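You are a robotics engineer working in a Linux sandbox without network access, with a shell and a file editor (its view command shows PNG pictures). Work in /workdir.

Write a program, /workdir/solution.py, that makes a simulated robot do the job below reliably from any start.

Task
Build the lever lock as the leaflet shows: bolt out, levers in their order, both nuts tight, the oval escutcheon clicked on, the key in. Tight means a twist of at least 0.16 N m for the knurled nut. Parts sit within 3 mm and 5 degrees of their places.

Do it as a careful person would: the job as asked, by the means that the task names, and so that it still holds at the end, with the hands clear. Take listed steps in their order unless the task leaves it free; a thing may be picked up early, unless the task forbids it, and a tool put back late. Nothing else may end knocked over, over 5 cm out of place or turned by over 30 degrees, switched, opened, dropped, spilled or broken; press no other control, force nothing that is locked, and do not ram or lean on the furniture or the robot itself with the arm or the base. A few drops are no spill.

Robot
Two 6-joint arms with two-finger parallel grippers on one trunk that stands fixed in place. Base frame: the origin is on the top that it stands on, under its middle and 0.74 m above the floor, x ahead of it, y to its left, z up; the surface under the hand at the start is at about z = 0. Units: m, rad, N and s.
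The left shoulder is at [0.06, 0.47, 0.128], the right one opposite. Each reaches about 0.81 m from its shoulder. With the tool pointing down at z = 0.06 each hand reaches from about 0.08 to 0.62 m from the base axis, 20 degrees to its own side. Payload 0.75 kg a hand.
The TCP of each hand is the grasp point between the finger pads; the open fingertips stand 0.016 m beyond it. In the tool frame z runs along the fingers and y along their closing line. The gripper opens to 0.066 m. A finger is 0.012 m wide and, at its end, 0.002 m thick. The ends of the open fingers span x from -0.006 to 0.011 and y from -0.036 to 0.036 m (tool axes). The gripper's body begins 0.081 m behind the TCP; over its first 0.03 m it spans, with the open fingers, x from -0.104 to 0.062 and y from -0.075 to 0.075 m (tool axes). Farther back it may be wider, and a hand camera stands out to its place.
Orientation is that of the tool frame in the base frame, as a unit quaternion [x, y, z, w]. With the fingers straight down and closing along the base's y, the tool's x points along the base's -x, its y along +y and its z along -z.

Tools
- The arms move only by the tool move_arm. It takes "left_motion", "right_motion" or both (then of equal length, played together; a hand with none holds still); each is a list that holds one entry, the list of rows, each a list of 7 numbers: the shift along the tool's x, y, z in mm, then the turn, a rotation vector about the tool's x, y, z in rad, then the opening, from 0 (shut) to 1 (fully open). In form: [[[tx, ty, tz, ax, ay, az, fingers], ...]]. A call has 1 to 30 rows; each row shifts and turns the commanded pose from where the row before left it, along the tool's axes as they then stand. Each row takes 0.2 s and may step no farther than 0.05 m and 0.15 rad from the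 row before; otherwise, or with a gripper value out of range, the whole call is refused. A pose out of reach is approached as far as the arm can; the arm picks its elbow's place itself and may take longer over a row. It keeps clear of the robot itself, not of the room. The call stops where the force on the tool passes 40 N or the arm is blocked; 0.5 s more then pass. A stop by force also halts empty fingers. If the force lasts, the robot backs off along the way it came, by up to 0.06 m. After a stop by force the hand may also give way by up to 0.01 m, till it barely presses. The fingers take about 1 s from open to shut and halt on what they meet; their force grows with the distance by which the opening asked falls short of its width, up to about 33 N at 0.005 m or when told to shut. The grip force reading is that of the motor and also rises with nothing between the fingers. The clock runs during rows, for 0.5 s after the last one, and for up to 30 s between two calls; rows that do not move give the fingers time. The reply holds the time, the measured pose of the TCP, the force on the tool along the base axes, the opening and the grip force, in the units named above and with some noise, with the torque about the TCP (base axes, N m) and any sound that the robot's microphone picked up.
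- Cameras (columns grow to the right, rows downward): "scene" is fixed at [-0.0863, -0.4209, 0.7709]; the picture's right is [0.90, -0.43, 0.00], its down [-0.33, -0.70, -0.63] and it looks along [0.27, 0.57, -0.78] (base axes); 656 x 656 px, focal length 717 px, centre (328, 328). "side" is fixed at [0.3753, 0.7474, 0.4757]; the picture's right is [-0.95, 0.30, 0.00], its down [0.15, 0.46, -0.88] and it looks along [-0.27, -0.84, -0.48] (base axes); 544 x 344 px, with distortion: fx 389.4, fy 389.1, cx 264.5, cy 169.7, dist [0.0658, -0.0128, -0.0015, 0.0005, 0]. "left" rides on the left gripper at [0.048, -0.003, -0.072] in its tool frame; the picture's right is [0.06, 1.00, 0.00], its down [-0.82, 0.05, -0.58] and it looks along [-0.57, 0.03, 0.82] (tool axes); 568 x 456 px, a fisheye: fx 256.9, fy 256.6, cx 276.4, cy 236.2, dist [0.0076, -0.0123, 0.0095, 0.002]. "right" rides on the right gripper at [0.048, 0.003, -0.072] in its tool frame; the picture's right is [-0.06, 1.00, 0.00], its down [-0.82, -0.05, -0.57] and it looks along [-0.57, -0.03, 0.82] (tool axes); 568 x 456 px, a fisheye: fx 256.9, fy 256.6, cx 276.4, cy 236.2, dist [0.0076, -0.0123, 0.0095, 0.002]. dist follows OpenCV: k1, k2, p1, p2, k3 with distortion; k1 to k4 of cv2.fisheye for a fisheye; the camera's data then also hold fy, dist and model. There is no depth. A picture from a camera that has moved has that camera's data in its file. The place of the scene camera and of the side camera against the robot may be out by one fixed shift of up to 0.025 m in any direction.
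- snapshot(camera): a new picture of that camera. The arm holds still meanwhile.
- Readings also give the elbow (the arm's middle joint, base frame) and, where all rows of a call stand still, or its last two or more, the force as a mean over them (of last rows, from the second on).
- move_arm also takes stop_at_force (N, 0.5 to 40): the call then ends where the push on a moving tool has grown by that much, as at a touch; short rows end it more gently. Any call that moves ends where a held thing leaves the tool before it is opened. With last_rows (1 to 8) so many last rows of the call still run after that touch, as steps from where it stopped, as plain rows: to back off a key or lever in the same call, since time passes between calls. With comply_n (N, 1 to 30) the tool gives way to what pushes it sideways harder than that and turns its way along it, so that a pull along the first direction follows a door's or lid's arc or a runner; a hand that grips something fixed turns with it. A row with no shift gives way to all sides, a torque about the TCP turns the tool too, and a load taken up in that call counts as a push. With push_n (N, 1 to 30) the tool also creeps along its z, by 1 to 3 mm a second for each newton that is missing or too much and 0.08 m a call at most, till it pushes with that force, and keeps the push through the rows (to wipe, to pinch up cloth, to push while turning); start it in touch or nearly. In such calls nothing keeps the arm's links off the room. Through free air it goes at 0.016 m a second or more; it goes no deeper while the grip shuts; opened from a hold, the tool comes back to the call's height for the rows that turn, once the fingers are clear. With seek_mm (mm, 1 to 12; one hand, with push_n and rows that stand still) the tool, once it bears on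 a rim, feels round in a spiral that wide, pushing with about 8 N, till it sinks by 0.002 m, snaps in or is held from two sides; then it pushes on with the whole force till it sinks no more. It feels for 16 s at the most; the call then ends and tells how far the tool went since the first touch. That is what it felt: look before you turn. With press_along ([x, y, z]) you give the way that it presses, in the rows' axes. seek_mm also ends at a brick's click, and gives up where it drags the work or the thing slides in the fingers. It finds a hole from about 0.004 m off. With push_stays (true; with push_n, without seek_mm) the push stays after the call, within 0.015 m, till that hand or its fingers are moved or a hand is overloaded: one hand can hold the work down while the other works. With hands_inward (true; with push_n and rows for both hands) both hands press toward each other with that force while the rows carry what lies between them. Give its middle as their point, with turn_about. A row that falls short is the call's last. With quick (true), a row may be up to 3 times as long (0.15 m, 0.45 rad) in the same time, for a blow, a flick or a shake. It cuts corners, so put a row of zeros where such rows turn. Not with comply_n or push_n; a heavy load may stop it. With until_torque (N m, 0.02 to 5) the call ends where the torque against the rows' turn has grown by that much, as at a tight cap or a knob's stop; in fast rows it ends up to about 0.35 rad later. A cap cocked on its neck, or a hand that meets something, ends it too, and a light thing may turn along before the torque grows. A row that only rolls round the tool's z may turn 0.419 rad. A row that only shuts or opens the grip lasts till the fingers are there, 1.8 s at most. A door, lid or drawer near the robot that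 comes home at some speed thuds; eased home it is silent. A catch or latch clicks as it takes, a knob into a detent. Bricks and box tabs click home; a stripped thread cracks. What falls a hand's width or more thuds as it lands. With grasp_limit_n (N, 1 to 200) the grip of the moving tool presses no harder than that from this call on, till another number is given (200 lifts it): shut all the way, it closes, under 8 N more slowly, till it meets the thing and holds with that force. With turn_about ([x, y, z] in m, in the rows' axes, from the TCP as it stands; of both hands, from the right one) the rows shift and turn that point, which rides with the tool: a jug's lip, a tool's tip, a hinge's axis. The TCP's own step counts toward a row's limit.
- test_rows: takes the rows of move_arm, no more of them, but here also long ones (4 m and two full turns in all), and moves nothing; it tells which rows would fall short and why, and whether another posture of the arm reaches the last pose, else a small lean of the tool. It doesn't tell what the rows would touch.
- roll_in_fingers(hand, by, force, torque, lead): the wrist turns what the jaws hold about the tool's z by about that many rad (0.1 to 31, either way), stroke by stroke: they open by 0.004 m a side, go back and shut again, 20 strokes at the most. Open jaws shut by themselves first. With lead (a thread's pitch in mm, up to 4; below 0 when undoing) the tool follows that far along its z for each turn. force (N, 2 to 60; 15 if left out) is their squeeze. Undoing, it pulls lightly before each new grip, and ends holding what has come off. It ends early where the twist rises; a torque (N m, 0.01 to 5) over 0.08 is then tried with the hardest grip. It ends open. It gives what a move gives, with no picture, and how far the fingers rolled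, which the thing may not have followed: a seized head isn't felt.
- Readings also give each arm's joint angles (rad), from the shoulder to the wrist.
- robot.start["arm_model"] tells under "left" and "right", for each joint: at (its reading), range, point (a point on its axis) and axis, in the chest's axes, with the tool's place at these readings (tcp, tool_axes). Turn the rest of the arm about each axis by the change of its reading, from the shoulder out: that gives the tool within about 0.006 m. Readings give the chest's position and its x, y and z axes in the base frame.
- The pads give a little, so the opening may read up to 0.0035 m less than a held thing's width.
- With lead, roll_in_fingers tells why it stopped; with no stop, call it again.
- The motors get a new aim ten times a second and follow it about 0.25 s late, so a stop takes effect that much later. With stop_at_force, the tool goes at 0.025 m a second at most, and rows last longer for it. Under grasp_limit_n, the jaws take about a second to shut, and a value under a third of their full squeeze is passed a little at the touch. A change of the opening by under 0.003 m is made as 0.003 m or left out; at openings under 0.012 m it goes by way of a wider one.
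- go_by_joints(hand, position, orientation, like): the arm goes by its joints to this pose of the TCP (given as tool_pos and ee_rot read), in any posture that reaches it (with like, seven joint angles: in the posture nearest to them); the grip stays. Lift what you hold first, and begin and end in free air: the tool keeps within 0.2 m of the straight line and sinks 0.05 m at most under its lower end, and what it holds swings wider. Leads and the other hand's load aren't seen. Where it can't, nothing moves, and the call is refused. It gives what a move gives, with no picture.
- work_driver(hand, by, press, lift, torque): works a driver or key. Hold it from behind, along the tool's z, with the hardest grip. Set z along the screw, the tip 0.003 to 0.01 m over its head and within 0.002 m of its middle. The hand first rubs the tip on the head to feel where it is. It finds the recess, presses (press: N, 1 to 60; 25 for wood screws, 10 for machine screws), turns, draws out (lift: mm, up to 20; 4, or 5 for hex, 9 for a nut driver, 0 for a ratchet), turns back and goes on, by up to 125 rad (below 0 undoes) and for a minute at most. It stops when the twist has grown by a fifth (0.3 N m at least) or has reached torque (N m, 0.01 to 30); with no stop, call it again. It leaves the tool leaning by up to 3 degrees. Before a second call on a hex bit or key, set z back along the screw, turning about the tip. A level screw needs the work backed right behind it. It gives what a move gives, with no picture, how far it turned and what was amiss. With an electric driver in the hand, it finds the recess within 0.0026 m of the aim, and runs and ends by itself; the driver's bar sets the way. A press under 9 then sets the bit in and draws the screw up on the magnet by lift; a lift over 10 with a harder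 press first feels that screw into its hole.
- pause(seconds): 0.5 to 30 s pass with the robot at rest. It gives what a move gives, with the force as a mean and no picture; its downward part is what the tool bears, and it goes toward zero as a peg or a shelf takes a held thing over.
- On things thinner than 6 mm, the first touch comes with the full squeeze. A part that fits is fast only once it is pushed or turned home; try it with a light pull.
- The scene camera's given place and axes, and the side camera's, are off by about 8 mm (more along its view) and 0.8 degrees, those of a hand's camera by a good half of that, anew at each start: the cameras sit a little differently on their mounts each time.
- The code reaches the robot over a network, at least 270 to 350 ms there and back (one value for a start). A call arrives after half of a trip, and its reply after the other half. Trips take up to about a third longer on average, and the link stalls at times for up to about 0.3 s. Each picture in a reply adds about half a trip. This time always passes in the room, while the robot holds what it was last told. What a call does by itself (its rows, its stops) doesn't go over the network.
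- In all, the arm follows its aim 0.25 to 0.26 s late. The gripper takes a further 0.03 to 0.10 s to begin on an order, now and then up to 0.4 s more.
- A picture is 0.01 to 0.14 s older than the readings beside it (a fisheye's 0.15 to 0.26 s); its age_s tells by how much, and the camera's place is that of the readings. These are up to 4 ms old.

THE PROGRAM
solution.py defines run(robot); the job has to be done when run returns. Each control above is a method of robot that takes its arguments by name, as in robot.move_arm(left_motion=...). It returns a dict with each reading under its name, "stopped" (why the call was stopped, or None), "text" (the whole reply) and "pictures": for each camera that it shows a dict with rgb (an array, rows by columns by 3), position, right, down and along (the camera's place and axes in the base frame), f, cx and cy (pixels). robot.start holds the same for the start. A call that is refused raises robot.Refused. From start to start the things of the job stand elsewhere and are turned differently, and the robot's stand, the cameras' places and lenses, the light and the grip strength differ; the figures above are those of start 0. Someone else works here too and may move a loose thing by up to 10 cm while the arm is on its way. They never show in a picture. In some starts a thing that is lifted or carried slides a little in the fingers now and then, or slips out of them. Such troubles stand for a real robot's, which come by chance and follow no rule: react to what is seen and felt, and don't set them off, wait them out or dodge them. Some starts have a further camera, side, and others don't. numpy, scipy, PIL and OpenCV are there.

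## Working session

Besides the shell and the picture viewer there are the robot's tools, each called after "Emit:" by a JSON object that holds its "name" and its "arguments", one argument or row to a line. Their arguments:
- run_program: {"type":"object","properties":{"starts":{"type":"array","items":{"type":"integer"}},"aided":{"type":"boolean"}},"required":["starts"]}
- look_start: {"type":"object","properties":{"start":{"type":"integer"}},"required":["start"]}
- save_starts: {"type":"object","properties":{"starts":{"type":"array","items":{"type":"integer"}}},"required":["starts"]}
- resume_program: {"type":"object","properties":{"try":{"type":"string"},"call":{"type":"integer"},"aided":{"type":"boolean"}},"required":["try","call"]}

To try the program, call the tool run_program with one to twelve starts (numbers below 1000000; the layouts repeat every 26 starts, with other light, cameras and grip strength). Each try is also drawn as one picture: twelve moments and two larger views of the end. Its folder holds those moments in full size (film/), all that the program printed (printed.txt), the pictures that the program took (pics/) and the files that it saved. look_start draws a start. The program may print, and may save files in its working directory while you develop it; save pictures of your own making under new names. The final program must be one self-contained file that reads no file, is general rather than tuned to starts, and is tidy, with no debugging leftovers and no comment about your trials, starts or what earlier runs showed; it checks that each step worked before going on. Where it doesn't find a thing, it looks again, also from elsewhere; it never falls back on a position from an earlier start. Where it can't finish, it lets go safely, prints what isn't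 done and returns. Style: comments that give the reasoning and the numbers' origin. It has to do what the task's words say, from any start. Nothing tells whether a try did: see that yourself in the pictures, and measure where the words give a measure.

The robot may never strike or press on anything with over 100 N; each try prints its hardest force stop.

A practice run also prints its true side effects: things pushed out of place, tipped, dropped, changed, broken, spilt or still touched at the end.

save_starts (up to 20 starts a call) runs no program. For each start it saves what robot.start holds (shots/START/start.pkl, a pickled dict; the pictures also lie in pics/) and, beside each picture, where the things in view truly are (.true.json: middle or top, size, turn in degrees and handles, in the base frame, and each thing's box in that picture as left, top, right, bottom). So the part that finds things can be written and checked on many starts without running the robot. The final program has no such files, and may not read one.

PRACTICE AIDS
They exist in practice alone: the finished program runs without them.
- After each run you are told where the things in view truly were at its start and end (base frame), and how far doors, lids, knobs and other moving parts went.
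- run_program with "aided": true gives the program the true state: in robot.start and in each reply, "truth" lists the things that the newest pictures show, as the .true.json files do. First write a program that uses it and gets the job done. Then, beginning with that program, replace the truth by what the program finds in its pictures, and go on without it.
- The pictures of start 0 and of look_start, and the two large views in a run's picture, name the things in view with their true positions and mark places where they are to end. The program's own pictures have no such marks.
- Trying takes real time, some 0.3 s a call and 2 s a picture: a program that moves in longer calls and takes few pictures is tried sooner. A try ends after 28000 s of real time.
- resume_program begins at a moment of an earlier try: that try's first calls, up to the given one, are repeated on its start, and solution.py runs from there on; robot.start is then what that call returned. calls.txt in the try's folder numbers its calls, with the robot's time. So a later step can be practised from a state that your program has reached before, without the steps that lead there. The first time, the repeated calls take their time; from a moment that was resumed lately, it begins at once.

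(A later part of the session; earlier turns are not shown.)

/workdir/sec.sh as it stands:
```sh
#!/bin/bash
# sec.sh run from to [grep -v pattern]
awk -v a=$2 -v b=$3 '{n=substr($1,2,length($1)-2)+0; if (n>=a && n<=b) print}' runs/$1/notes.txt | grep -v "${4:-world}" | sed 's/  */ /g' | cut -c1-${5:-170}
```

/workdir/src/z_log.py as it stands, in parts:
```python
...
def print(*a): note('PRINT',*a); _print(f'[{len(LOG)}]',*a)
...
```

```bash
cd /workdir; ./sec.sh 021_start39 385 400 'world' 170 | head -30; echo ...; ./sec.sh 021_start39 560 680 'world\|move' 170 | head -90
```

```text
[385] move 35.0 miss [ 0.07 0.99 -1.12] 0.43deg F [-0.1, -0.1, -0.1] open 34.2
[386] grip 66.0 -> 65.9 0.1
[386] -- check_seat
[387] track purple lever 0.79 n185 d [-0.04 0.07 -0.59 -0.1 -0.24 -0.31] | err [0.3 0.1 0.1] yaw -0.3 tilt 0.3/0
[387] ===== cap 1858 s
[387] take left 6.7 lean 0 [-19.65 7.9 21. 180. -0. -0. ] 56 None 0.0s
[387] -- pick
[390] move 174.5 miss [ 2.35 -0.98 -0.78] 0.57deg F [0.5, -4.3, 1.4] open 56.1
[391] track cap 0.73 n441 d [-0.53 -0.4 0.21 -0.17 -0.01 0.28] | err [0.4 0.5 1.2] yaw 0.1 tilt 0.2/0
[391] rating 0.31
[392] move 31.3 miss [-0.7 0.44 1.25] 0.18deg F [0.0, 0.6, -0.1] open 56.1
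[393] track cap 0.71 n422 d [-0.14 0.05 -0.11 -0.13 0.07 0.03] | err [0.3 0.6 1.1] yaw 0.1 tilt 0.1/0
[394] move 13.1 miss [-1.16 -0.53 -0.04] 0.20deg F [0.1, 0.5, -0.7] open 56.1
[395] move 1.3 miss [ 0.62 -2.05 2.25] 0.44deg F [0.6, -2.9, 0.1] open 56.1
[396] move 3.1 miss [ 0.14 0.85 -2.27] 0.20deg F [-0.4, 0.0, 0.0] open 56.1
[397] move 2.4 miss [-0.16 2.47 -0.33] 0.71deg F [-1.8, 5.8, -0.9] open 56.1
[398] move 2.5 miss [ 0.98 -1.97 -0.02] 0.58deg F [0.9, -3.5, -0.2] open 56.1
[399] move 2.2 miss [-0.36 3.08 -1.52] 0.77deg F [-1.1, 5.4, -0.6] open 56.1
[399] PRINT Trouble: the fingers do not get down beside the cap
[399] -- put_away
[400] grip 60.1 -> 60.1 0.1
...
[560] track nut 0.76 n81 d [-0.14 0.4 -1.19 0.15 0.47 0.26] | err [-0.1 0.4 -1.2] yaw 81.3 tilt 0.5/0
[560] ===== escutcheon 3242 s
[560] take left 7.8 lean 0 [ 3.15 0. 15. 0. 180. -0. ] 49 None 0.1s
[560] -- pick
[562] track escutcheon 0.97 n118 d [-0.18 -0.15 0.32 -0. 0.19 0.31] | err [-1.5 0.2 -0.6] yaw -179.9 tilt 0.2/0
[562] rating 1.17
[564] track escutcheon 0.96 n115 d [-0.08 -0.13 -0.12 0.03 0.13 0.11] | err [-1.6 0.3 -0.7] yaw -179.8 tilt 0.1/0
[566] grip 0 -> 31.7 32.8
[568] hand escutcheon 0.91 n94 d [ 0.57 0.06 0.3 0.19 0.23 -0.05] seat [ -89.48 -143.75 -10.13 0.01 -0.24 -89.62] | err [-1. 0.2 0.4] yaw -179.6 tilt 0.2/0
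[568] -- lead_in
[571] hand escutcheon 0.79 n94 d [ 0.06 -0.01 0.1 0.04 -0.51 0.04] seat [-1.55 2.9 11.33 0.11 1.05 -0.04] | err [-1. 0.8 -1.2] yaw 180.0 tilt 1.1/1
[574] hand escutcheon 0.86 n95 d [-0.02 0.09 -0.1 0.21 0.23 -0.34] seat [-0.14 -0.17 5.44 0.04 -0.42 -0.5 ] | err [-0.6 0.7 -1.1] yaw 179.5 tilt 0.4/0
[576] hand escutcheon 0.85 n95 d [ 0.07 0.02 0.05 0. -0.23 -0.08] seat [-0.97 -1.05 3.09 0.01 0.21 -0.29] | err [-0.5 0.9 -1.4] yaw 179.7 tilt 0.2/0
[577] grip 36 -> 35.7 0.0
[579] grip 66.0 -> 65.7 0.0
[579] -- click_on
[579] -- check_seat
[580] track escutcheon 0.82 n91 d [ 0.11 -0.38 -0.16 0.68 0.8 6.31] | err [-0.4 0.5 -1.7] yaw 178.3 tilt 1.0/0
[586] -- wiggle
[589] push 15 [-16.24 5.95 56.63] [0.61, -2.72, 12.22]
[590] push 22 [-16.27 6.03 56.63] [1.03, -4.34, 16.69]
[591] push 28 [-16.38 6.11 56.54] [1.74, -5.34, 23.54]
[592] push 34 [-16.4 6.29 56.54] [2.37, -6.5, 30.59]
[594] grip 66.0 -> 65.7 0.1
[594] PRINT Trouble: the escutcheon does not click on
[594] -- put_away
[595] grip 69.7 -> 65.7 0.1
[596] -- put_away
[596] -- click_on
[596] -- check_seat
[597] track escutcheon 0.76 n102 d [ 0.18 0.02 -0.36 0.69 -0.04 4.66] | err [-0.3 -0.1 -1.9] yaw 179.7 tilt 0.7/0
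[602] -- wiggle
[605] push 15 [-17.66 6.96 56.31] [0.77, -2.7, 13.1]
[606] HEARD snap
[606] push 22 [-17.64 7. 55.41] [1.6, -5.06, 16.7]
[608] grip 66.0 -> 65.7 0.0
[608] -- check_seat
[609] track escutcheon 0.78 n120 d [-0.09 -0.2 -1.47 0.67 -0.1 0.3 ] | err [-0.6 0.7 -2. ] yaw -179.7 tilt 0.7/0
[609] ===== key 3455 s
[609] take right 11.8 lean 15 [ -0. -0.32 83.37 -119.27 119.27 15.7 ] 44 None 0.2s
[609] -- pick
[613] track key 0.31 n147 d [ -3.04 -15.64 -0.7 -1.27 0.12 5.86] | err [ -5.1 -15.2 24.7] yaw 6.4 tilt 1.3/2
[613] rating 0.13
[615] track key 0.33 n153 d [ 5.77 -3.73 0.19 -1.44 -0.97 -5.34] | err [ 0.2 -17.3 24.9] yaw 1.1 tilt 1.7/2
[615] PRINT Trouble: the key is not where it was
[615] -- put_away
[615] -- put_away
[616] grip 48.1 -> 48.1 0.1
[617] -- find
[622] examine key at [ -82. -265. 85.] 1 [(0.3, 0), (0.29, 0), (0.28, 0), (0.25, 90)] | err [ 1. -3.3 25.9] yaw -13.8 tilt 0.7/2
[627] examine key at [ -82. -265. 85.] 2 [(0.3, 0), (0.29, 0), (0.24, 0), (0.19, 89)] | err [ 1.7 -3.2 26.5] yaw -8.1 tilt 0.6/2
[627] inspect key False [ -82.1 -265.2 66.7] y6 t0
[640] examine key at [ -76. -250. 40.] 3 [(0.71, 0), (0.68, 1), (0.67, 1), (0.58, 0)] | err [-8.8 -0.8 1.1] yaw 176.0 tilt 0.5/2
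[640] search key [ -85.8 -250.8 43.1] y176 t0
[640] take left 13.0 lean 30 [ -0. -3.77 82.83 -110.4 110.4 29.58] 44 None 0.2s
[640] -- pick
[644] track key 0.48 n134 d [-8.84 0.95 -1.59 0.9 1.8 2.92] | err [-1.3 -1.6 -0.5] yaw 178.9 tilt 2.0/2
[644] rating -0.37
[647] track key 0.44 n138 d [-0.94 -0.46 -0.06 -0.29 1.81 0.29] | err [-1.7 -1.4 -0.6] yaw 179.2 tilt 1.8/2
[652] grip 0 -> 26.9 32.5
[654] hand key 0.35 n166 d [ 0.48 0.08 0.07 0.15 -1.08 -0.17] seat [ -67.78 -256.19 30.79 -0.53 -2.85 179.05] | err [-3. -0.5 -0.2] yaw 179.1 tilt 1.9/2
[654] -- lead_in
[658] hand key 0.45 n168 d [ 0.14 0.02 -0.23 0. -0.2 0.41] seat [-0.56 -3.91 44.5 -1.46 0.33 0.38] | err [-0.3 0.2 -0.5] yaw 179.4 tilt 1.5/3
[660] hand key 0.46 n168 d [ 0.02 -0.03 0.1 -0.16 -0.85 0.05] seat [ 0.73 -2.1 39.2 -1.07 -0.32 -0.02] | err [ 0.5 -0.3 -0.8] yaw 179.0 tilt 1.1/3
[663] hand key 0.45 n169 d [ 0.1 0.02 -0.03 0.21 -1.03 0.01] seat [-0.67 -1.48 38.08 -1.05 0.33 0.13] | err [ 0.6 -0.7 -0.9] yaw 179.1 tilt 1.1/4
[668] hand key 0.39 n169 d [-0.2 -0.01 0.24 -0.05 0.68 -0.11] seat [-0.18 1.16 37.99 0.79 0.05 -0.11] | err [-0.1 -0.4 -1. ] yaw 179.9 tilt 0.8/5
[670] hand key 0.46 n164 d [-0.08 0.08 -0.2 0.31 0.8 -0.44] seat [-0.79 0.24 35.44 0.27 0.22 -0.15] | err [ 0.4 0. -0.6] yaw 178.8 tilt 0.3/4
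[670] -- wiggle
[675] hand key 0.47 n163 d [ 0.05 0.02 -0.06 -0. 0.78 -0.14] seat [ 0.5 0.55 35.18 0.38 -0.14 -0.15] | err [ 1.4 0.3 -0.8] yaw 178.8 tilt 0.4/4
[675] -- wiggle
[679] hand key 0.46 n161 d [-0.07 -0.09 0.06 -0.42 0.97 0.61] seat [ 1.53 0.68 35.09 0.59 -0.96 0.29] | err [ 1.8 0.2 -0.9] yaw 179.3 tilt 1.1/5
```

```bash
cd /workdir; cat src/h_search.py; python3 - <<'E'
import json,glob
import numpy as np
for s in range(26):
    T={}
    for f in glob.glob(f'shots/{s}/pics/*.true.json')+glob.glob(f'shots/{s}/*.true.json'):
        d=json.load(open(f)); d=d if isinstance(d,list) else d.get('things',d.get('truth'))
        for t in d: T[t['name']]=t
    k=T.get('six-lever key'); c=T['lever lock case']
    if k: print(s,np.round((np.array(k['centre'])-c['centre'])*1000),k['yaw'],k.get('tilt'),end=' | ')
E
```

```text
# --------------------------------------------------------------------------------------
# Searching: what stands out from the bare board and table, and which part lies there how
# --------------------------------------------------------------------------------------

def beyond_board(points):
    x, y = points[..., 0], points[..., 1]
    return np.maximum.reduce([BOARD[0] - x, x - BOARD[1], BOARD[2] - y, y - BOARD[3]])


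# Places all over the work area, 2 mm apart, at half the height of a part that lies there.
SPOTS = grid(np.arange(-240, 290, 2.0), np.arange(-440, 380, 2.0), [6]).reshape(410, 265, 3)
SPOTS[..., 2] += TABLE * (beyond_board(SPOTS) > 0)

# Colours as logarithms of brightness, red / green and green / blue, against the grey table:
# the usual value and its spread, as measured in hand pictures under many lights.
WOOD, GLARE = np.array([0, 0.15, 0.18]), np.array([0.55, 0, -0.04])
PAINT = (0.35, 0.2, 0.17)
COLOURS = {"red": ((0.1, 0.62, 0.02), PAINT), "white": (GLARE, PAINT), "blue": ((0.03, -0.3, -0.44), PAINT),
           "black": ((-0.4, 0.03, 0), PAINT), "green": ((-0.08, -0.52, 0.38), PAINT), "purple": ((0.1, 0.34, -0.53), PAINT),
           "steel": ((0.3, 0, -0.04), (0.7, 0.1, 0.12)), "blued": ((-0.25, 0, -0.07), (0.7, 0.08, 0.09)),
           "brass": ((-0.05, 0.15, 0.48), (0.5, 0.12, 0.16))}


def likeness(colour, name):
    """From 0 to 1. Glare washes a paint out in part, and brass altogether."""
    usual, spread = COLOURS[name]
    return np.max([(1 - 0.6 * wash) * np.exp(-(((colour - usual - wash * (GLARE - usual)) / spread) ** 2).sum(-1))
                   for wash in ((0, 0.33, 0.66, 1) if name == "brass" else (0, 0.3))], axis=0)


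def silhouette(view, things):
    covered = np.zeros_like(view.free)
    for shape, T in things:
        for prism in shape.prisms:
            pixels = np.round(16 * np.clip(view.project(carry(T, prism.corners)), -999, 1999)).astype(np.int32)
            n = len(pixels) // 2
            for face in [pixels[n:]] + [pixels[[i, (i + 1) % n, (i + 1) % n + n, i + n]] for i in range(n)]:
                cv2.fillPoly(covered, [face], 1, shift=4)
    return covered


class Foreground:
    """For each pixel of a view: its colour, how much it stands out from the bare ground
    (0 to 1), and whether it shows a place at which a loose part could be."""

    def __init__(self, view, ground):
        height, width = view.free.shape
        pixels = grid(np.arange(width), np.arange(height), [0]).reshape(height, width, 3)[..., :2]
        upper, lower = (view.on_level(pixels, z) for z in (0, TABLE))
        board = beyond_board(upper) < 0
        near = (view.free > 0) & (np.linalg.norm(lower - view.eye, axis=2) < 2.2 * (view.eye[2] - TABLE))
        self.open = near.copy()
        for z in (TABLE + 1, 0, 15, 30, 50, 70, 95, 120, 150):
            cells = np.clip(view.on_level(pixels, z)[..., :2] - Relief.CORNER, 0, (859, 1239)).astype(int)
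            self.open &= (ground[cells[..., 1], cells[..., 0]] < z) | (board & (z < 0))
        light = np.log(view.smoothed + 8)
        colour = np.dstack([light.mean(2), light[..., 0] - light[..., 1], light[..., 1] - light[..., 2]])
        surfaces = [(self.open & board, WOOD), (self.open & ~board & (beyond_board(lower) > 0), 0 * WOOD)]
        most, own = max(surfaces, key=lambda surface: surface[0].sum())
        self.colour = colour = colour - (np.median(colour[most], axis=0) - own).astype(np.float32)
        differences, wide = [], (int(560 / view.eye[2] ** 0.5),) * 2
        for surface, bare in surfaces:
            bare = np.median(colour[surface], axis=0) if surface.sum() > 3000 else bare
            # Shadows are soft, so the bare ground's colour is the local mean of what is like it.
            for limits in ((0.5, 0.08, 0.12), (0.2, 0.05, 0.07), (0.12, 0.04, 0.05)):
                like = (surface & (np.abs(colour - bare) < limits).all(2))[..., None].astype(np.float32)
                total, count = (cv2.blur(cv2.blur(image, wide), wide) for image in (colour * like, like))
                bare = (total + 0.01 * bare) / (count[..., None] + 0.01)
            off = (colour - bare) / (0.25, 0.05, 0.06)
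            off[..., 0] = np.maximum(off[..., 0], -0.55 * off[..., 0])      # darker may be a shadow
            differences.append((off ** 2).sum(2))
        # Along the board's edge, either ground will do, and so will the wood of its dark side.
        side = (((colour - WOOD) / (1.5, 0.1, 0.12)) ** 2).sum(2) + 9 * (colour[..., 0] > WOOD[0] + 0.15)
        edge = (beyond_board(upper) > -4) & (np.minimum(beyond_board(upper), beyond_board(lower)) < 4)
        difference = np.where(edge, np.minimum.reduce([*differences, side]), np.where(board, *differences))
        self.stands_out = (difference ** 2 / (difference ** 2 + 1)).astype(np.float32)
        # The board's own edges would speak for any long, thin part, so they are not counted.
        self.view = copy.copy(view)
        self.view.free, self.view.maps = view.free.copy(), {}
        for z, level in ((0, upper), (TABLE, lower)):
            self.view.free[(np.abs(beyond_board(level)) < (view.eye[2] - z) / 130) & ((z == 0) | ~board)] = 0


def top_view(foregrounds, things):
    """The foregrounds laid together over SPOTS, without the things that are known: how much
    each spot stands out, and its colour."""
    total, colour, count = 0, 0, 1e-3
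    for foreground in foregrounds:
        view = foreground.view
        unknown = (foreground.open & (widen(silhouette(view, things), 2) == 0)).astype(np.float32)
        pixels = view.project(SPOTS)
        weight = view.sample(unknown, pixels) * unit(view.eye - SPOTS)[..., 2] ** 3
        total = total + weight * view.sample(foreground.stands_out, pixels)
        colour = colour + weight[..., None] * view.sample(foreground.colour, pixels)
        count = count + weight
    return total / (count + 0.05), colour / count[..., None]


def find_leaflet(views):
    """The middle and direction of the leaflet's foot. Of all places for it, this is the one at
    which its white margin is the most brighter than what lies just outside."""
    def contrast(poses, inner, outer):
        total = 0
        for view in views:
            light = np.log(view.smoothed.min(2) + 8)
            a, b = (view.project(np.array([carry(T, points) for T in poses])) for points in (inner, outer))
            total = total + (np.clip(view.sample(light, a) - view.sample(light, b), -0.4, 0.4)
                             * view.is_free(a) * view.is_free(b)).sum(1)
        return total

    def placed(x, y, yaw):
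        return shift(x, y, TABLE) @ turn(Z, yaw)

    slope = unit((LEAFLET[0], 0, LEAFLET[2]))
    foot = grid([0], np.arange(-150, 151, 10), [0])
    feet = grid(np.arange(130, 290, 2), [0], np.arange(-15, 15.1, 0.75))
    x, _, yaw = feet[contrast([placed(*place) for place in feet], foot + 4 * slope, foot - 4 * X).argmax()]
    sides = np.array([up * slope + side * LEAFLET[1] / 2 * Y for up in range(5, 100, 5) for side in (1, -1)])
    inward = -np.sign(sides * Y)
    feet = [(*carry(placed(x, 0, yaw), along * Y)[:2], yaw) for along in range(-130, 131, 2)]
    return feet[contrast([placed(*place) for place in feet], sides + 4 * inward, sides - 4 * inward).argmax()]


def candidates(part, stands_out, colour, count):
    """The spots that look most like the part's mark."""
    size = np.clip(np.ptp(part.shape.corners[:, :2], axis=0).min() / 6, 2.5, 12)
    merit = cv2.GaussianBlur((stands_out * likeness(colour, part.colour)).astype(np.float32), (0, 0), size)
    merit -= 0.5 * cv2.GaussianBlur(merit, (0, 0), 3 * size)
    peaks = np.argwhere((merit == widen(merit, 9)) & (merit > 0.04))
    spots = [SPOTS[i, j] for i, j in sorted(peaks, key=lambda peak: -merit[tuple(peak)])[:count]]
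    # Standing in its holder, the key is too thin and too tall to show in a view from the top.
    return [np.r_[HOLDER, 40.0]] * (part.name == "key") + spots


def postures(part, spot, relief):
    """The ways in which the part may lie at the spot, in groups of (how far it may be tilted from
    them, poses): flat in each of its rests, or leaning on the board's edge."""
    at_edge = abs(beyond_board(spot)) < np.ptp(part.shape.corners, axis=0).max() / 2 + 5
    edge = np.cross(Z, [beyond_board(spot + way) - beyond_board(spot) for way in (X, Y, Z)])
    levels = relief.under(spot + grid([-12, 0, 12], [-12, 0, 12], [0]), 2)
    levels = {*levels[levels < 42], *((0.0, TABLE) if at_edge else ())} or {TABLE}      # higher is the robot
    for rest in part.rests:
        turns = [turn(Z, yaw) @ rest for yaw in range(0, 360 // (len(part.alike) if abs(rest[2, 2]) > 0.5 else 1), 10)]
        for level in levels:
            yield 1, [part.lying(turned, spot, level) for turned in turns]
        if at_edge:
            yield 6, [part.lying(turn(edge, lean) @ turned, spot, TABLE) for turned in turns for lean in (9, 20, 31)]


def unrest(part, T, relief):
    """By how many mm the part would be sunk into what is under it, or hang in the air."""
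    points = carry(T, part.shape.skin)
    clear = points[:, 2] - relief.under(points, 2)
    sunk, hanging = (relief.under(points, -2) - points[:, 2]).max(), clear.min()
    if tilt_of(part.nearest_rest(T)) > 6:
        # A leaning part has to touch something higher up, too.
        hanging = max(hanging, clear[points[:, 2] - clear > points[:, 2].min() + 2].min(initial=6))
    return max(sunk - 1, 0) + max(hanging - 1, 0)


def rate(part, found, foregrounds, relief, things):
    """Rates a fit by its edges, by how much more its silhouette stands out than a narrow ring
    round it, by the colour at its mark, by stray edges on its plain faces, and by whether the
    part could rest like that. A part rates 0.65 to 1.2, an empty place below 0.45."""
    inside, outside, colours, strays = [], [], [np.full(10, 0.3)], [np.zeros(40)]
    mark = Shape([Prism(box(-7, 7, -7, 7), -3, 0, rims="t")]), found.pose @ pose(part.mark)
    for foreground in foregrounds:
        view = foreground.view
        own = silhouette(view, [(part.shape, found.pose)])
        ring = (widen(own, 5) > widen(own, 1)) & (silhouette(view, things) == 0)
        inside.append(foreground.stands_out[(own > 0) & foreground.open])
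        outside.append(foreground.stands_out[ring & foreground.open])
        colours.append(likeness(foreground.colour[(own & silhouette(view, [mark]) > 0) & foreground.open], part.colour))
        index, pixels, _, _ = view.outline(part.shape, found.pose)
        pixels, drawn = np.round(pixels).astype(np.int32), 1 - own
        drawn[pixels[:, 1], pixels[:, 0]] = 1
        if part.shape.painted[index].any():     # what painted lines enclose may be patterned
            cv2.fillConvexPoly(drawn, cv2.convexHull(pixels[part.shape.painted[index]]), 1)
        strays.append(view.edge_maps(0).max(0)[(widen(drawn, 3) == 0) & (view.free > 0)] / 255)
    inside, outside, colour, stray = (sum(map(np.sum, values)) / max(sum(map(len, values)), 1)
                                      for values in (inside, outside, colours, strays))
    found.rating = (found.support + 0.5 * (inside - outside - stray) - 2 * max(0.25 - colour, 0)
                    - 0.04 * unrest(part, found.pose, relief))
    return found


def examine(part, spot, foregrounds, relief, things):
    """Rated fits of the part at the spot, best first."""
    around = spot + grid([-20, 0, 20], [-20, 0, 20], [0])
    clear = [(f.view.sample(np.float32(f.open), f.view.project(around)).mean() ** 3 / np.linalg.norm(f.view.eye - spot) ** 2, f)
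             for f in foregrounds]
    best = max(quality for quality, _ in clear)
    foregrounds = [f for quality, f in sorted(clear, key=lambda item: -item[0])[:3] if quality >= 0.15 * best]
    views = [f.view for f in foregrounds]
    things = [(shape, T) for shape, T in things if np.linalg.norm(carry(T, shape.corners) - spot, axis=1).min() < 100]
    radius = np.clip(np.ptp(part.shape.corners, axis=0)[:2].min() / 4 + 9, 12, 24)
    guesses = []
    for tilt, poses in postures(part, spot, relief):
        slid = [slide(views[:2], part.shape, T, radius) for T in poses]
        slid = [(score - 0.02 * unrest(part, T, relief), T, tilt) for score, T in slid]
        guesses += sorted(slid, key=lambda guess: -guess[0])[:3]
    fits = []
    for _, T, tilt in sorted(guesses, key=lambda guess: -guess[0])[:12]:
        cov = doubt((4, 4, 1 + 0.3 * tilt, tilt, tilt, 6), pose(part.shape.middle, T[:3, :3].T))
        found = fit(part.shape, T, views, cov, (5, 4, 3, 2, 1.5), others=things)
        fits.append(rate(part, found, foregrounds, relief, things))
    return sorted(fits, key=lambda found: -found.rating)
0 [ -78. -250.   24.] -90.0 2 | 1 [ -78. -250.   24.] -90.0 2 | 2 [ -78. -250.   24.] -90.0 2 | 3 [ -78. -250.   24.] -90.0 2 | 4 [ -78. -250.   24.] -90.0 2 | 5 [ -78. -250.   24.] -90.0 2 | 6 [ -78. -250.   24.] -90.0 2 | 7 [ -78. -250.   24.] -90.0 2 | 8 [ -78. -250.   24.] -90.0 2 | 9 [ -78. -250.   24.] -90.0 2 | 10 [ -78. -250.   24.] -90.0 2 | 11 [ -78. -250.   24.] -90.0 2 | 12 [ -78. -250.   24.] -90.0 2 | 13 [ -78. -250.   24.] -90.0 2 | 14 [ -78. -250.   24.] -90.0 2 | 15 [ -78. -250.   24.] -90.0 2 | 16 [ -78. -250.   24.] -90.0 2 | 17 [ -78. -250.   24.] -90.0 2 | 18 [ -78. -250.   24.] -90.0 2 | 19 [ -78. -250.   24.] -90.0 2 | 20 [ -78. -250.   24.] -90.0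 2 | 21 [ -78. -250.   24.] -90.0 2 | 22 [ -78. -250.   24.] -90.0 2 | 23 [ -78. -250.   24.] -90.0 2 | 24 [ -78. -250.   24.] -90.0 2 | 25 [ -78. -250.   24.] -90.0 2 | 
```

```bash
cd /workdir; cat sh.py; python3 sh.py 021_start39:644,647,654,658,670 021_start33:$(grep 'track key\|hand key' runs/021_start33/notes.txt | head -3 | sed 's/^\[\([0-9]*\).*/\1/' | paste -sd,) -r -c4 -w380; grep 'track key\|hand key' runs/021_start33/notes.txt | head -3 | cut -c1-170
```

```text
"""sh.py run:n[,n..] ... [-r raw] : fits drawn, cropped"""
from dev import *
ims=[]; raw='-r' in sys.argv; sc=3; cols=3; W=520
for a in sys.argv[1:]:
    if a.startswith('-c'): cols=int(a[2:])
    if a.startswith('-w'): W=int(a[2:])
for a in sys.argv[1:]:
    if a[0]=='-': continue
    r,ns=a.split(':'); L=log(r)
    for n in map(int,ns.split(',')):
        e=L[n-1]; v=viewof(e); items=[(KIT[i].shape,T) for i,T,s in e.get('fits',[])][-1:]
        if items and '-f' not in sys.argv:
            uv=v.project(carry(items[0][1],items[0][0].corners)); c=(uv.min(0)+uv.max(0))/2; h=min(max(np.ptp(uv,axis=0).max()/2+20,50),225)
            c=np.clip(c,h,np.array([568,456])-h); crop=(c[0]-h,c[1]-h,c[0]+h,c[1]+h)
        else: crop=(56,0,512,456); h=228
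        k=W/(2*h)
        for it in ([[]] if raw else [])+[items or [(WORLD,np.eye(4))]]:
            im=cv2.resize(overlay(v,it,k,crop),(W,W)); cv2.putText(im,f'{r[4:]}:{n}',(4,16),0,0.55,(0,255,255),2); ims.append(im)
while len(ims)%cols: ims.append(ims[0]*0)
cv2.imwrite('v/a.png',np.vstack([np.hstack(ims[i:i+cols]) for i in range(0,len(ims),cols)]))
[595]   track key 0.65 n128 d [ 1.39 -2.19 -0.99 -1.34 -1.53 -1.17] | err [ 0.1 -1.7 -0.8] yaw 0.5 tilt 2.0/2
[597]   track key 0.45 n138 d [ 1.08 -0.56 -0.44 -0.44 -1.66 -0.46] | err [-0.  -2.  -1.2] yaw 0.0 tilt 1.7/2
[602]   hand key 0.54 n150  d [-0.36 -0.    0.28  0.99  0.52 -0.74] seat [ -66.47 -259.07   28.5     0.     -1.39   -0.19] | err [-0.5 -2.1 -0.5] yaw -0.2 tilt 1.4/2
```

View /workdir/v/a.png

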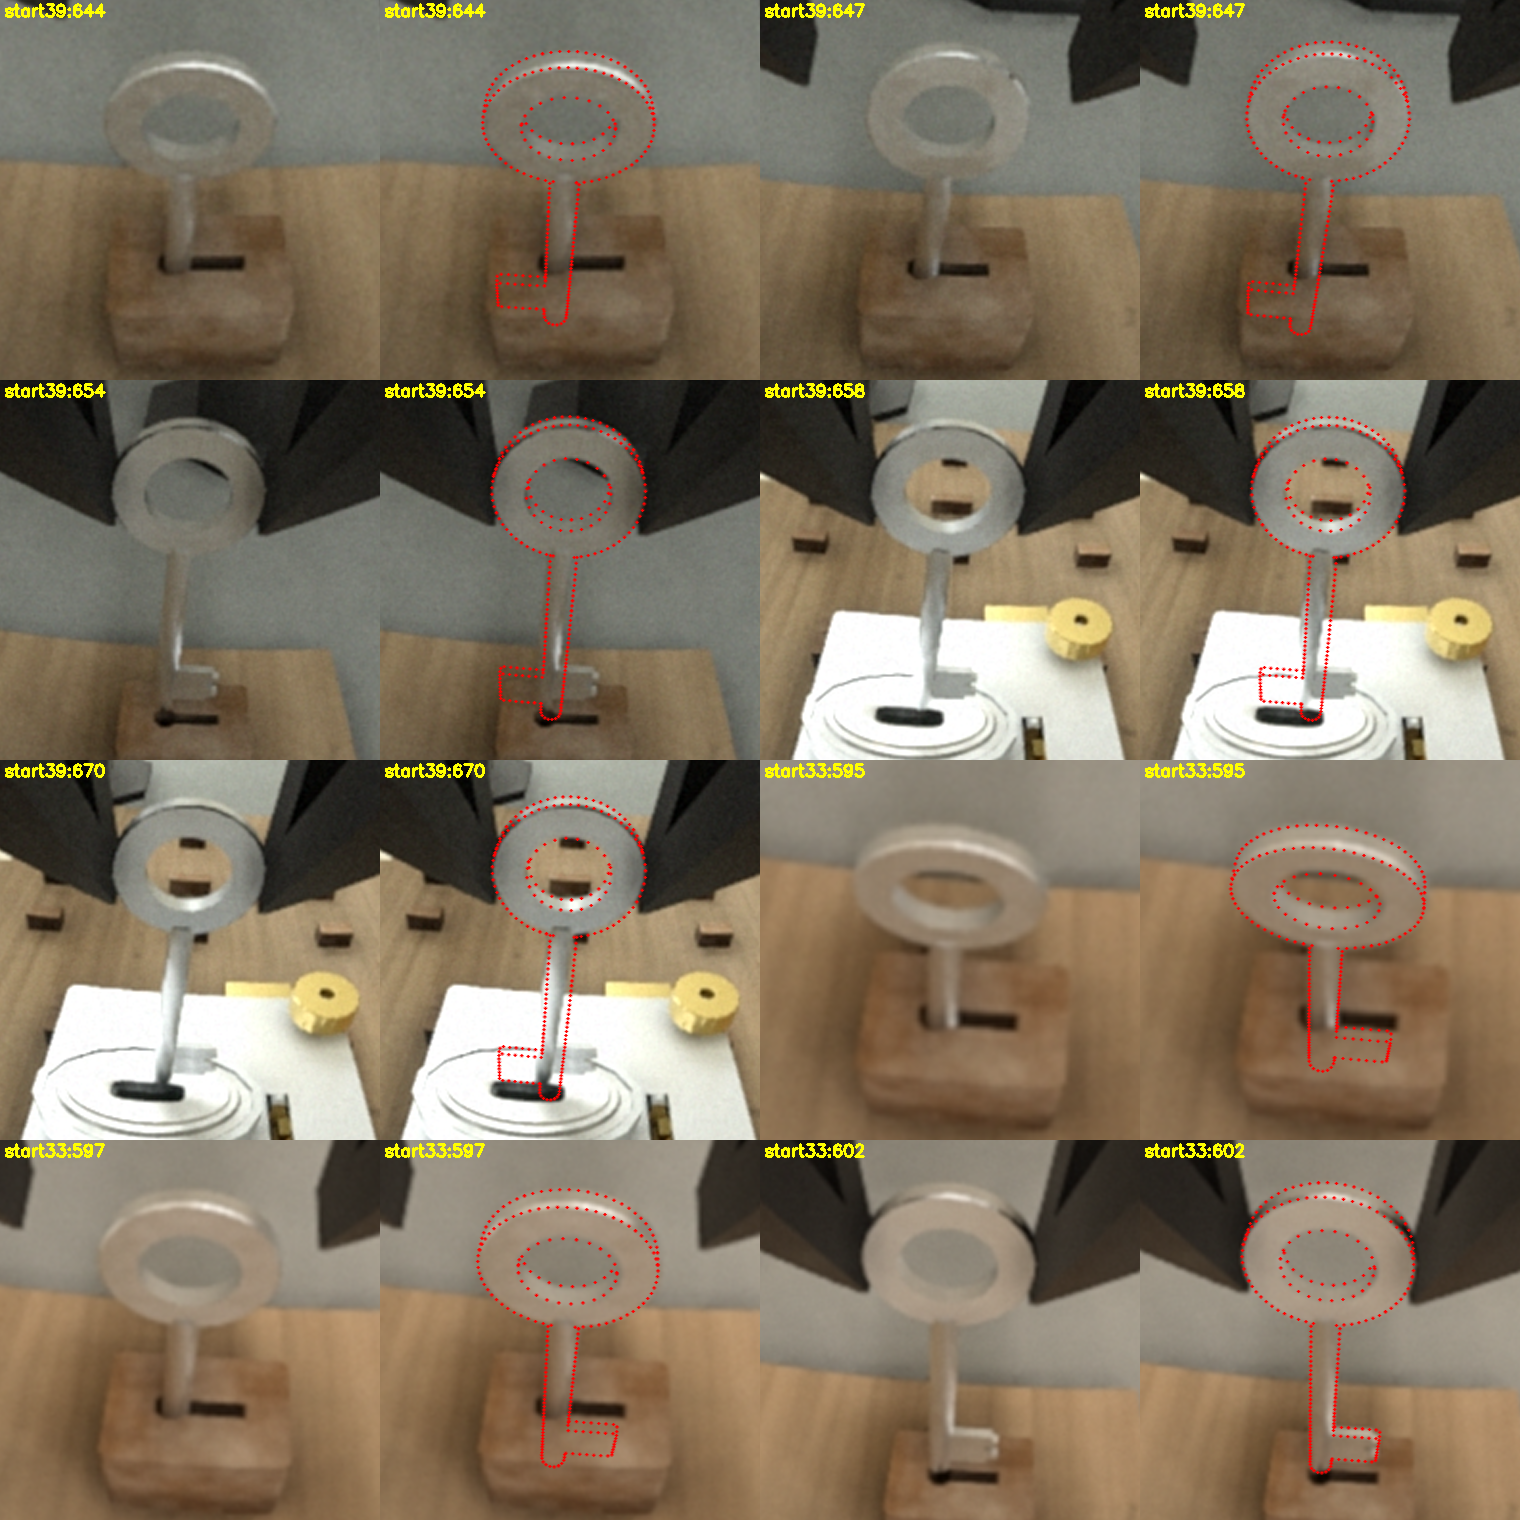

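```bash
cd /workdir; echo 40; ./sec.sh 021_start40 68 84 'world' 160 | head -24; echo 44; ./sec.sh 021_start44 136 144 'world' 200 | head -14; echo; ./sec.sh 021_start44 196 222 'world' 170 | head -40
```

```text
40
[68] move 379.6 miss [ 4.22 -2.87 -4.48] 1.48deg F [0.1, -0.7, -0.7] open 65.9
[69] examine ward block at [-147. -264. 6.] 1 [(1.16, 33), (1.13, 33), (1.12, 32), (0.72, 64)] | err [-0.5 -0.2 1. ] yaw 3.7 tilt 33.4/34
[69] inspect ward block True [-147.5 -263.2 7. ] y-153 t33
[69] take left 1.1 lean 17 [ 2.94 0. 21.22 -0. 157.5 -0. ] 64 [ 85. -20. 0. 0. 0. 0.] 6.6s
[69] -- pick
[72] move 375.6 miss [-1.12 2.43 -3.63] 1.33deg F [-0.1, 0.4, -1.0] open 65.9
[74] move 603.1 miss [ 2.55 4.88 -14.66] 2.20deg F [0.2, 1.3, -0.1] open 65.9
[75] track ward block 0.82 n164 d [ 0.07 -2.65 -2.57 -0.42 0.53 -0.3 ] | err [-0.2 2. -1.9] yaw 3.6 tilt 33.6/34
[75] rating 1.15
[76] move 23.8 miss [-0.45 0.48 -4.16] 0.60deg F [0.4, 3.8, 0.0] open 65.9
[77] move 4.2 miss [-0.23 -0.38 -2.56] 0.30deg F [0.4, 0.4, -0.3] open 65.9
[78] track ward block 0.81 n162 d [-0.31 2.66 2.05 0.04 -0.19 -0.09] | err [-0.1 -0.2 0.6] yaw 3.5 tilt 33.5/34
[79] move 10.1 miss [0.09 0.11 0.01] 0.27deg F [-0.4, 4.2, 0.5] open 65.9
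[80] grip 0 -> 47.2 26.6
[81] move 20.6 miss [ 1.3 0.61 -9.78] 0.43deg F [0.5, -5.0, -0.6] open 47.2
[82] hand ward block 0.77 n123 d [-0.39 0.16 -0.35 -0.06 0.11 -0.36] seat [-105.32 -263.81 11.11 44.26 -9.89 -148.08] | err [-0.5 -0.1 1.3] yaw 4.2 tilt 33.2/33
[82] -- set_down
[82] PRINT Trouble: no clear way for the left hand
[82] -- put_away
[83] move 43.5 miss [-0.63 1.14 -2.65] 0.43deg F [-0.6, 0.7, -1.6] open 47.2
[84] hand ward block 0.65 n123 d [ 0.06 -0.15 -0.1 -0.22 -0.06 -0.17] seat [-109.49 -252.63 50.25 44.65 -8.92 -148.17] | err [-0.6 0.1 0.4] yaw 3.1 tilt 33.3/33
[84] -- set_down
44
[136] move 2.5 miss [-0.07 0.22 -1.68] 0.34deg F [-0.3, -0.3, -1.1] open 55.9
[137] track bolt 0.86 n235 d [ 0.76 -0.04 -0.53 0.33 -0.41 0.22] | err [-0.8 0.1 -2.1] yaw -0.2 tilt 0.5/0
[138] move 10.3 miss [ 0.4 -0.55 0.94] 0.17deg F [-1.3, -2.3, 0.0] open 55.9
[139] grip 0 -> 39.6 22.5
[140] move 20.0 miss [ -1.81 -2.37 -10.23] 1.10deg F [1.3, 0.7, -2.7] open 39.6
[141] hand bolt 0.86 n209 d [-0.41 0.12 0.25 0.2 0.47 -0.17] seat [ 142.08 -111.47 -8.59 1.75 1.75 176.72] | err [-0.6 -0.5 -1.8] yaw -0.3 tilt 1.6/1
[141] -- set_down
[143] STOPPED move_arm stopped in row 5 (right hand): the held thing left the tool; the commanded pose is now the measured one
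[143] move 107.0 miss [ 0.37 -1.82 22.65] 96.29deg F [-0.2, 1.0, 0.4] open 0.0
[143] PRINT Trouble: the right hand was stopped on its way
[143] -- put_away
[143] -- put_away
[144] grip 4.0 -> 4.1 0.2

[196] move 3.4 miss [-1.51 -0.99 -0.73] 0.47deg F [-1.0, 0.0, -2.0] open 25.5
[197] hand bolt 0.90 n149 d [-0.03 0.03 0.02 -0.05 0.14 -0.14] seat [-2.36 -1.02 21.7 0.17 0.35 -0.44] | err [-2.9 0.3 -1.4] yaw -0.4 tilt 0.4/0
[198] move 8.2 miss [-1.77 -2.83 4.08] 0.41deg F [-2.9, 0.4, 3.2] open 25.5
[199] hand bolt 0.89 n149 d [-0.02 -0.03 0.01 -0.04 0. -0.01] seat [-2.44 -2.94 18.83 -0.26 0.16 -0.27] | err [-2.2 -0.5 -0.7] yaw -0.3 tilt 0.3/0
[199] -- wiggle
[202] move 5.3 miss [-0.89 -2.4 0.91] 0.25deg F [-0.4, -0.3, -2.1] open 25.5
[203] move 3.3 miss [-1.96 -1.06 0.36] 0.49deg F [-2.7, 0.2, -2.3] open 25.5
[204] hand bolt 0.89 n149 d [-0.01 0.01 0.02 -0.04 0.06 -0.01] seat [-2.47 -0.92 13.64 0.25 0.43 -0.13] | err [-2.3 0.4 -1.4] yaw -0.1 tilt 0.5/0
[205] move 14.3 miss [-2.1 -1.69 4.88] 0.32deg F [-2.8, 1.6, 7.2] open 25.5
[206] hand bolt 0.89 n149 d [-0.01 -0.03 -0.03 -0.02 0.01 0.02] seat [-2.36 -1.61 4.98 -0.01 0.29 -0.01] | err [-2.3 -0.3 -1.3] yaw -0.0 tilt 0.3/0
[206] -- wiggle
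[209] move 4.4 miss [-1.22 -1.81 0.62] 0.23deg F [-1.0, 1.5, -2.3] open 25.5
[210] move 3.7 miss [-2.02 -0.13 1.39] 0.65deg F [-3.2, 1.5, -0.8] open 25.5
[211] hand bolt 0.89 n149 d [-0.01 0.01 -0.02 -0.02 0.06 -0.05] seat [-2.26 0.07 0.48 0.48 0.48 -0.03] | err [-2.1 0.3 -1.3] yaw -0.0 tilt 0.7/0
[212] move 2.8 miss [-1.99 -1.25 1.24] 0.19deg F [-2.5, 0.0, -1.4] open 25.5
[213] grip 29 -> 28.9 0.8
[214] move 35.0 miss [-0.31 -0.79 2.44] 0.28deg F [-0.2, 0.4, 0.2] open 28.5
[215] grip 66.0 -> 65.5 0.0
[215] -- check_seat
[216] track bolt 0.89 n158 d [-2.51 -0.06 0.24 -0.47 0.62 0.02] | err [-2.4 0.4 -0.4] yaw 0.0 tilt 0.8/0
[217] move 47.4 miss [ 0.06 -0.45 -0.43] 0.31deg F [0.6, 0.9, -1.1] open 65.5
[218] track bolt 0.87 n432 d [-2.58 0.21 -1.45 0.26 0.59 -0.04] | err [-2.4 0.5 -1.5] yaw -0.0 tilt 0.6/0
[220] move 11.3 miss [-0.21 -1.73 -0.48] 0.20deg F [0.3, -0.8, 0.2] open 65.5
[221] track bolt 0.87 n698 d [-2.55 0.17 -1.24 0.11 0.25 -0.06] | err [-2.4 0.5 -1.4] yaw -0.1 tilt 0.3/0
[221] PRINT Trouble: the bolt is not down in its place
[221] -- put_away
[222] grip 69.5 -> 65.5 0.1
```

```bash
cd /workdir; echo 44; ./sec.sh 021_start44 626 712 'world' 175 | grep -v 'examine\|rating\|put_away' | awk '/move/{if(prev~/move/ && !/STOP/) {prev=$0; next}} {print; prev=$0}' | head -80; echo 48;  ./sec.sh 021_start48 515 533 'world' 200 | head -30
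```

```text
44
[626] track escutcheon 0.97 n117 d [-0.08 0. 0.63 -0.05 0.23 0.83] | err [-2.5 1.8 -0.1] yaw 179.0 tilt 0.2/0
[627] move 31.3 miss [ 1.64 -1.02 0.51] 0.44deg F [0.4, 0.9, 0.5] open 48.8
[628] track escutcheon 0.96 n114 d [-0.24 -0.11 -0.15 -0.1 0.08 -0.01] | err [-2.6 2.1 -0.3] yaw 179.0 tilt 0.1/0
[629] move 12.5 miss [-0.37 0.76 -0.28] 0.26deg F [-0.6, 2.4, -0.9] open 48.8
[630] grip 0 -> 31.8 23.2
[631] move 20.0 miss [-0.09 1.84 -2.58] 0.33deg F [-0.1, 1.6, -0.4] open 31.8
[632] hand escutcheon 0.92 n92 d [ 0.22 0. -0.07 -0.08 -0.19 0.07] seat [ -90.13 -141.18 -8.07 0.26 0.41 -89.79] | err [-3. 1.5 0.4] yaw 179.2 tilt 0.4/0
[632] -- lead_in
[633] STOPPED move_arm stopped in row 13 (left hand): the held thing left the tool; the commanded pose is now the measured one
[633] PRINT Trouble: the left hand was stopped on its way
[634] grip 4.0 -> 4.1 0.0
[635] move 5.0 miss [ 0.1 -0.76 -1.01] 0.16deg F [0.2, -1.5, 0.4] open 4.1
[635] -- find
[636] move 8.4 miss [-0.1 0.23 -0.47] 0.21deg F [0.0, -0.1, -0.1] open 65.9
[637] inspect escutcheon True [ -79.5 -100.6 1.9] y61 t0
[637] take left 8.1 lean 0 [ 3.15 0. 16.34 -0. 180. 0. ] 49 None 0.1s
[637] -- pick
[638] move 8.8 miss [-0.67 0.01 0.14] 0.23deg F [-0.7, 0.8, -0.2] open 48.8
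[639] track escutcheon 0.96 n117 d [ 0.16 -0.1 0.07 -0.06 0.17 0.16] | err [-1.4 1.6 -0.1] yaw 179.5 tilt 0.2/0
[640] move 32.9 miss [-0.05 -1.01 -1.28] 0.13deg F [0.0, -3.6, -0.6] open 48.8
[641] track escutcheon 0.96 n114 d [-0.02 -0.17 -0.08 -0.17 0.01 -0.01] | err [-1.6 1.8 -0.2] yaw 179.5 tilt 0.2/0
[642] move 10.6 miss [0.47 0.76 0.45] 0.17deg F [-0.2, -0.4, -0.4] open 48.8
[643] grip 0 -> 31.8 23.0
[644] move 20.0 miss [-0.22 0.14 -0.47] 0.10deg F [-0.3, 0.6, -0.7] open 31.8
[645] hand escutcheon 0.96 n95 d [-0.89 0.04 -0.03 -0.16 -0.11 0.53] seat [ -63.91 -106.48 -15.92 -0.08 0.57 -118.11] | err [-2.1 1.8 0.6] yaw 178.9 tilt 0.5/0
[645] -- lead_in
[646] STOPPED move_arm stopped in row 13 (left hand): the held thing left the tool; the commanded pose is now the measured one
[646] PRINT Trouble: the left hand was stopped on its way
[647] grip 4.0 -> 4.1 0.0
[648] move 5.0 miss [-0.69 1.48 -1.87] 0.50deg F [-0.6, 2.4, -0.5] open 4.1
[648] -- find
[649] move 13.3 miss [-0.64 -0.69 -1.22] 0.35deg F [-0.5, 0.5, -0.6] open 65.9
[653] inspect escutcheon False [-64.2 -81.2 1.6] y-98 t0
[654] move 88.0 miss [-0.59 0.76 0.04] 0.12deg F [-0.3, -0.3, -1.0] open 65.9
[661] search escutcheon [-89.8 -84.4 2.8] y140 t0
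[662] move 89.8 miss [-0.81 0.59 0.98] 0.43deg F [-0.7, 1.3, -1.5] open 65.9
[663] inspect escutcheon True [-89.8 -84.4 2.7] y140 t0
[663] take left 9.6 lean 0 [ 3.15 0. 15.53 0. 180. 0. ] 49 None 0.1s
[663] -- pick
[666] move 10.3 miss [ 1.15 -0.43 -1.49] 0.36deg F [-0.1, 0.9, -0.8] open 48.8
[667] track escutcheon 0.87 n117 d [-0.55 0.2 1.66 0.74 -0.19 0.39] | err [-1. 1.7 2.3] yaw 179.5 tilt 0.8/180
[668] move 30.8 miss [ 1.27 -1.55 0.67] 0.22deg F [0.4, -0.7, -1.3] open 48.8
[669] track escutcheon 0.84 n114 d [-0.51 0.09 1.02 0.34 -0.04 -0.05] | err [-0.6 1.3 3.3] yaw 179.4 tilt 0.3/180
[670] move 12.1 miss [-0.51 1.73 -0.2 ] 0.29deg F [0.3, 0.7, -0.7] open 48.8
[672] grip 0 -> 31.8 23.0
[673] move 20.0 miss [-0.9 0.01 -0.84] 0.76deg F [1.0, -1.1, -0.3] open 31.8
[674] hand escutcheon 0.81 n94 d [0.03 0.07 0.02 0.75 0.46 4.31] seat [-72.22 -93.24 -12.77 0.84 0.55 144.31] | err [-1.2 1.2 3.7] yaw 178.3 tilt 0.8/180
[674] -- lead_in
[677] move 121.6 miss [-2.09 1.05 0.84] 0.47deg F [-2.4, 1.9, -1.4] open 31.8
[678] hand escutcheon 0.68 n94 d [ 0.2 0. -0.42 0.12 -0.22 0.27] seat [-2.65 1.67 8.94 0.25 0.87 0.34] | err [0. 0.9 0.4] yaw 179.3 tilt 0.9/179
[679] move 4.9 miss [ 0.59 -1.05 -0.7 ] 0.39deg F [0.4, -1.0, -0.7] open 31.8
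[682] hand escutcheon 0.70 n93 d [ 0.11 0.02 0.12 0.12 -0.27 -0.01] seat [-1.08 0.26 4.94 0.29 0.51 -0.09] | err [-0.4 0.5 0.4] yaw 178.9 tilt 0.6/180
[683] move 1.0 miss [ 0.08 -0.74 0.22] 0.04deg F [-0.3, -1.6, -0.6] open 31.8
[684] hand escutcheon 0.72 n93 d [-0.15 0.01 0.03 0.02 -0. -0.07] seat [ 0.21 -0.87 5.46 -0.02 0.01 -0.05] | err [-0.2 0.3 1. ] yaw 179.0 tilt 0.0/179
[685] move 2.7 miss [ 0.01 0.2 -0.48] 0.17deg F [-0.2, -0.7, 0.4] open 31.8
[686] hand escutcheon 0.65 n94 d [-0.13 -0.04 0.15 -0.1 0.4 -0.09] seat [ 0.07 -0.5 2.74 -0.14 -0.44 -0.16] | err [-0.3 0.7 1.2] yaw 178.8 tilt 0.5/179
[687] grip 36 -> 35.9 0.1
[688] move 35.0 miss [0.09 0.65 0.23] 0.28deg F [-0.5, -0.2, -0.7] open 35.9
[689] grip 66.0 -> 65.9 0.0
[689] -- click_on
[689] -- check_seat
[690] track escutcheon 0.60 n115 d [ 0.35 -0.61 0.39 0.53 0.04 0.07] | err [-0. 0.6 -0.1] yaw 179.1 tilt 0.5/180
[691] move 23.0 miss [ 1.7 -0.48 -1.19] 0.32deg F [-0.2, -1.1, -1.1] open 27.0
[695] -- wiggle
[697] move 5.0 miss [ 0.25 -0.09 3.81] 0.49deg F [-0.6, 1.2, 0.3] open 27.0
[698] push 15 [-17.54 6.91 54.84] [2.28, -3.33, 12.8]
[699] push 22 [-17.65 7.09 54.84] [1.71, -3.66, 19.83]
[700] push 28 [-17.67 7.08 54.73] [2.92, -4.79, 25.84]
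[701] push 34 [-17.77 7.16 54.72] [3.44, -6.38, 34.06]
[702] move 35.0 miss [ 0.64 -0.51 -1.37] 0.12deg F [0.5, -0.5, -1.0] open 27.0
[703] grip 66.0 -> 65.9 0.0
[703] PRINT Trouble: the escutcheon does not click on
[704] grip 69.9 -> 65.9 0.0
[705] move 5.0 miss [-0.1 1.4 -0.44] 0.34deg F [0.6, -0.2, -0.9] open 65.9
[705] -- click_on
[705] -- check_seat
[706] track escutcheon 0.43 n98 d [-0.77 0.17 -0.21 -0.44 0.13 0.41] | err [-1.3 1.1 -0.7] yaw -179.6 tilt 0.5/180
[707] move 10.0 miss [-0.89 1.2 -0.3 ] 0.17deg F [-2.0, 1.3, 0.6] open 65.9
[708] track escutcheon 0.50 n201 d [ 0.98 -0.76 -1.51 3.31 -0.24 -2.2 ] | err [ 0.5 0.1 -2. ] yaw 177.8 tilt 3.3/180
[709] move 32.0 miss [ 0.8 -1.4 0.61] 0.17deg F [0.3, -1.2, 0.5] open 27.0
48
[516] move 3.9 miss [-1.27 -1.26 1.96] 0.43deg F [-0.3, 0.7, 0.1] open 26.9
[517] move 2.7 miss [0. 0.11 0.78] 0.10deg F [0.0, 0.1, -0.2] open 26.9
[518] move 6.3 miss [ 0.57 -1.12 3.06] 0.47deg F [-0.3, 0.6, 4.2] open 26.9
[518] -- wiggle
[520] move 5.4 miss [ 1.16 -2.49 4.02] 0.80deg F [0.6, -0.9, 5.5] open 26.9
[521] push 15 [-16.29 11.03 56.39] [0.53, -1.67, 13.06]
[522] HEARD snap
[522] push 22 [-16.48 11.33 55.5 ] [0.85, -2.44, 17.4]
[523] move 35.0 miss [ 0.57 -1.78 1.44] 0.68deg F [-0.3, 0.2, 0.6] open 26.9
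[524] grip 66.0 -> 65.9 0.1
[524] -- check_seat
[525] track escutcheon 0.78 n120 d [-0.03 -0.27 -0.75 0.61 0.29 -0.2 ] | err [-0.5 -0.8 -1.3] yaw 179.8 tilt 0.7/0
[525] ===== key 2923 s
[525] -- find
[526] move 232.9 miss [ 2.92 0.92 -3.39] 0.69deg F [-0.4, 1.7, -0.9] open 65.9
[527] examine key at [ -87. -250. 61.] 1 [(0.42, 0), (0.26, 89), (0.26, 90), (0.24, 90)] | err [ 0.9 3.7 26. ] yaw 16.3 tilt 0.2/2
[530] move 55.7 miss [ 1.06 -1.37 -7.48] 1.40deg F [-1.0, -8.4, 0.2] open 65.9
[530] PRINT Trouble: the left hand was stopped on its way
[530] -- put_away
[531] grip 69.9 -> 65.9 0.2
[532] move 5.0 miss [ 0.1 -0. -4.9] 0.01deg F [-0.6, -7.5, 0.3] open 65.9
[532] PRINT Trouble: the left hand was stopped
[532] -- put_away
[533] grip 69.9 -> 65.9 0.0
```

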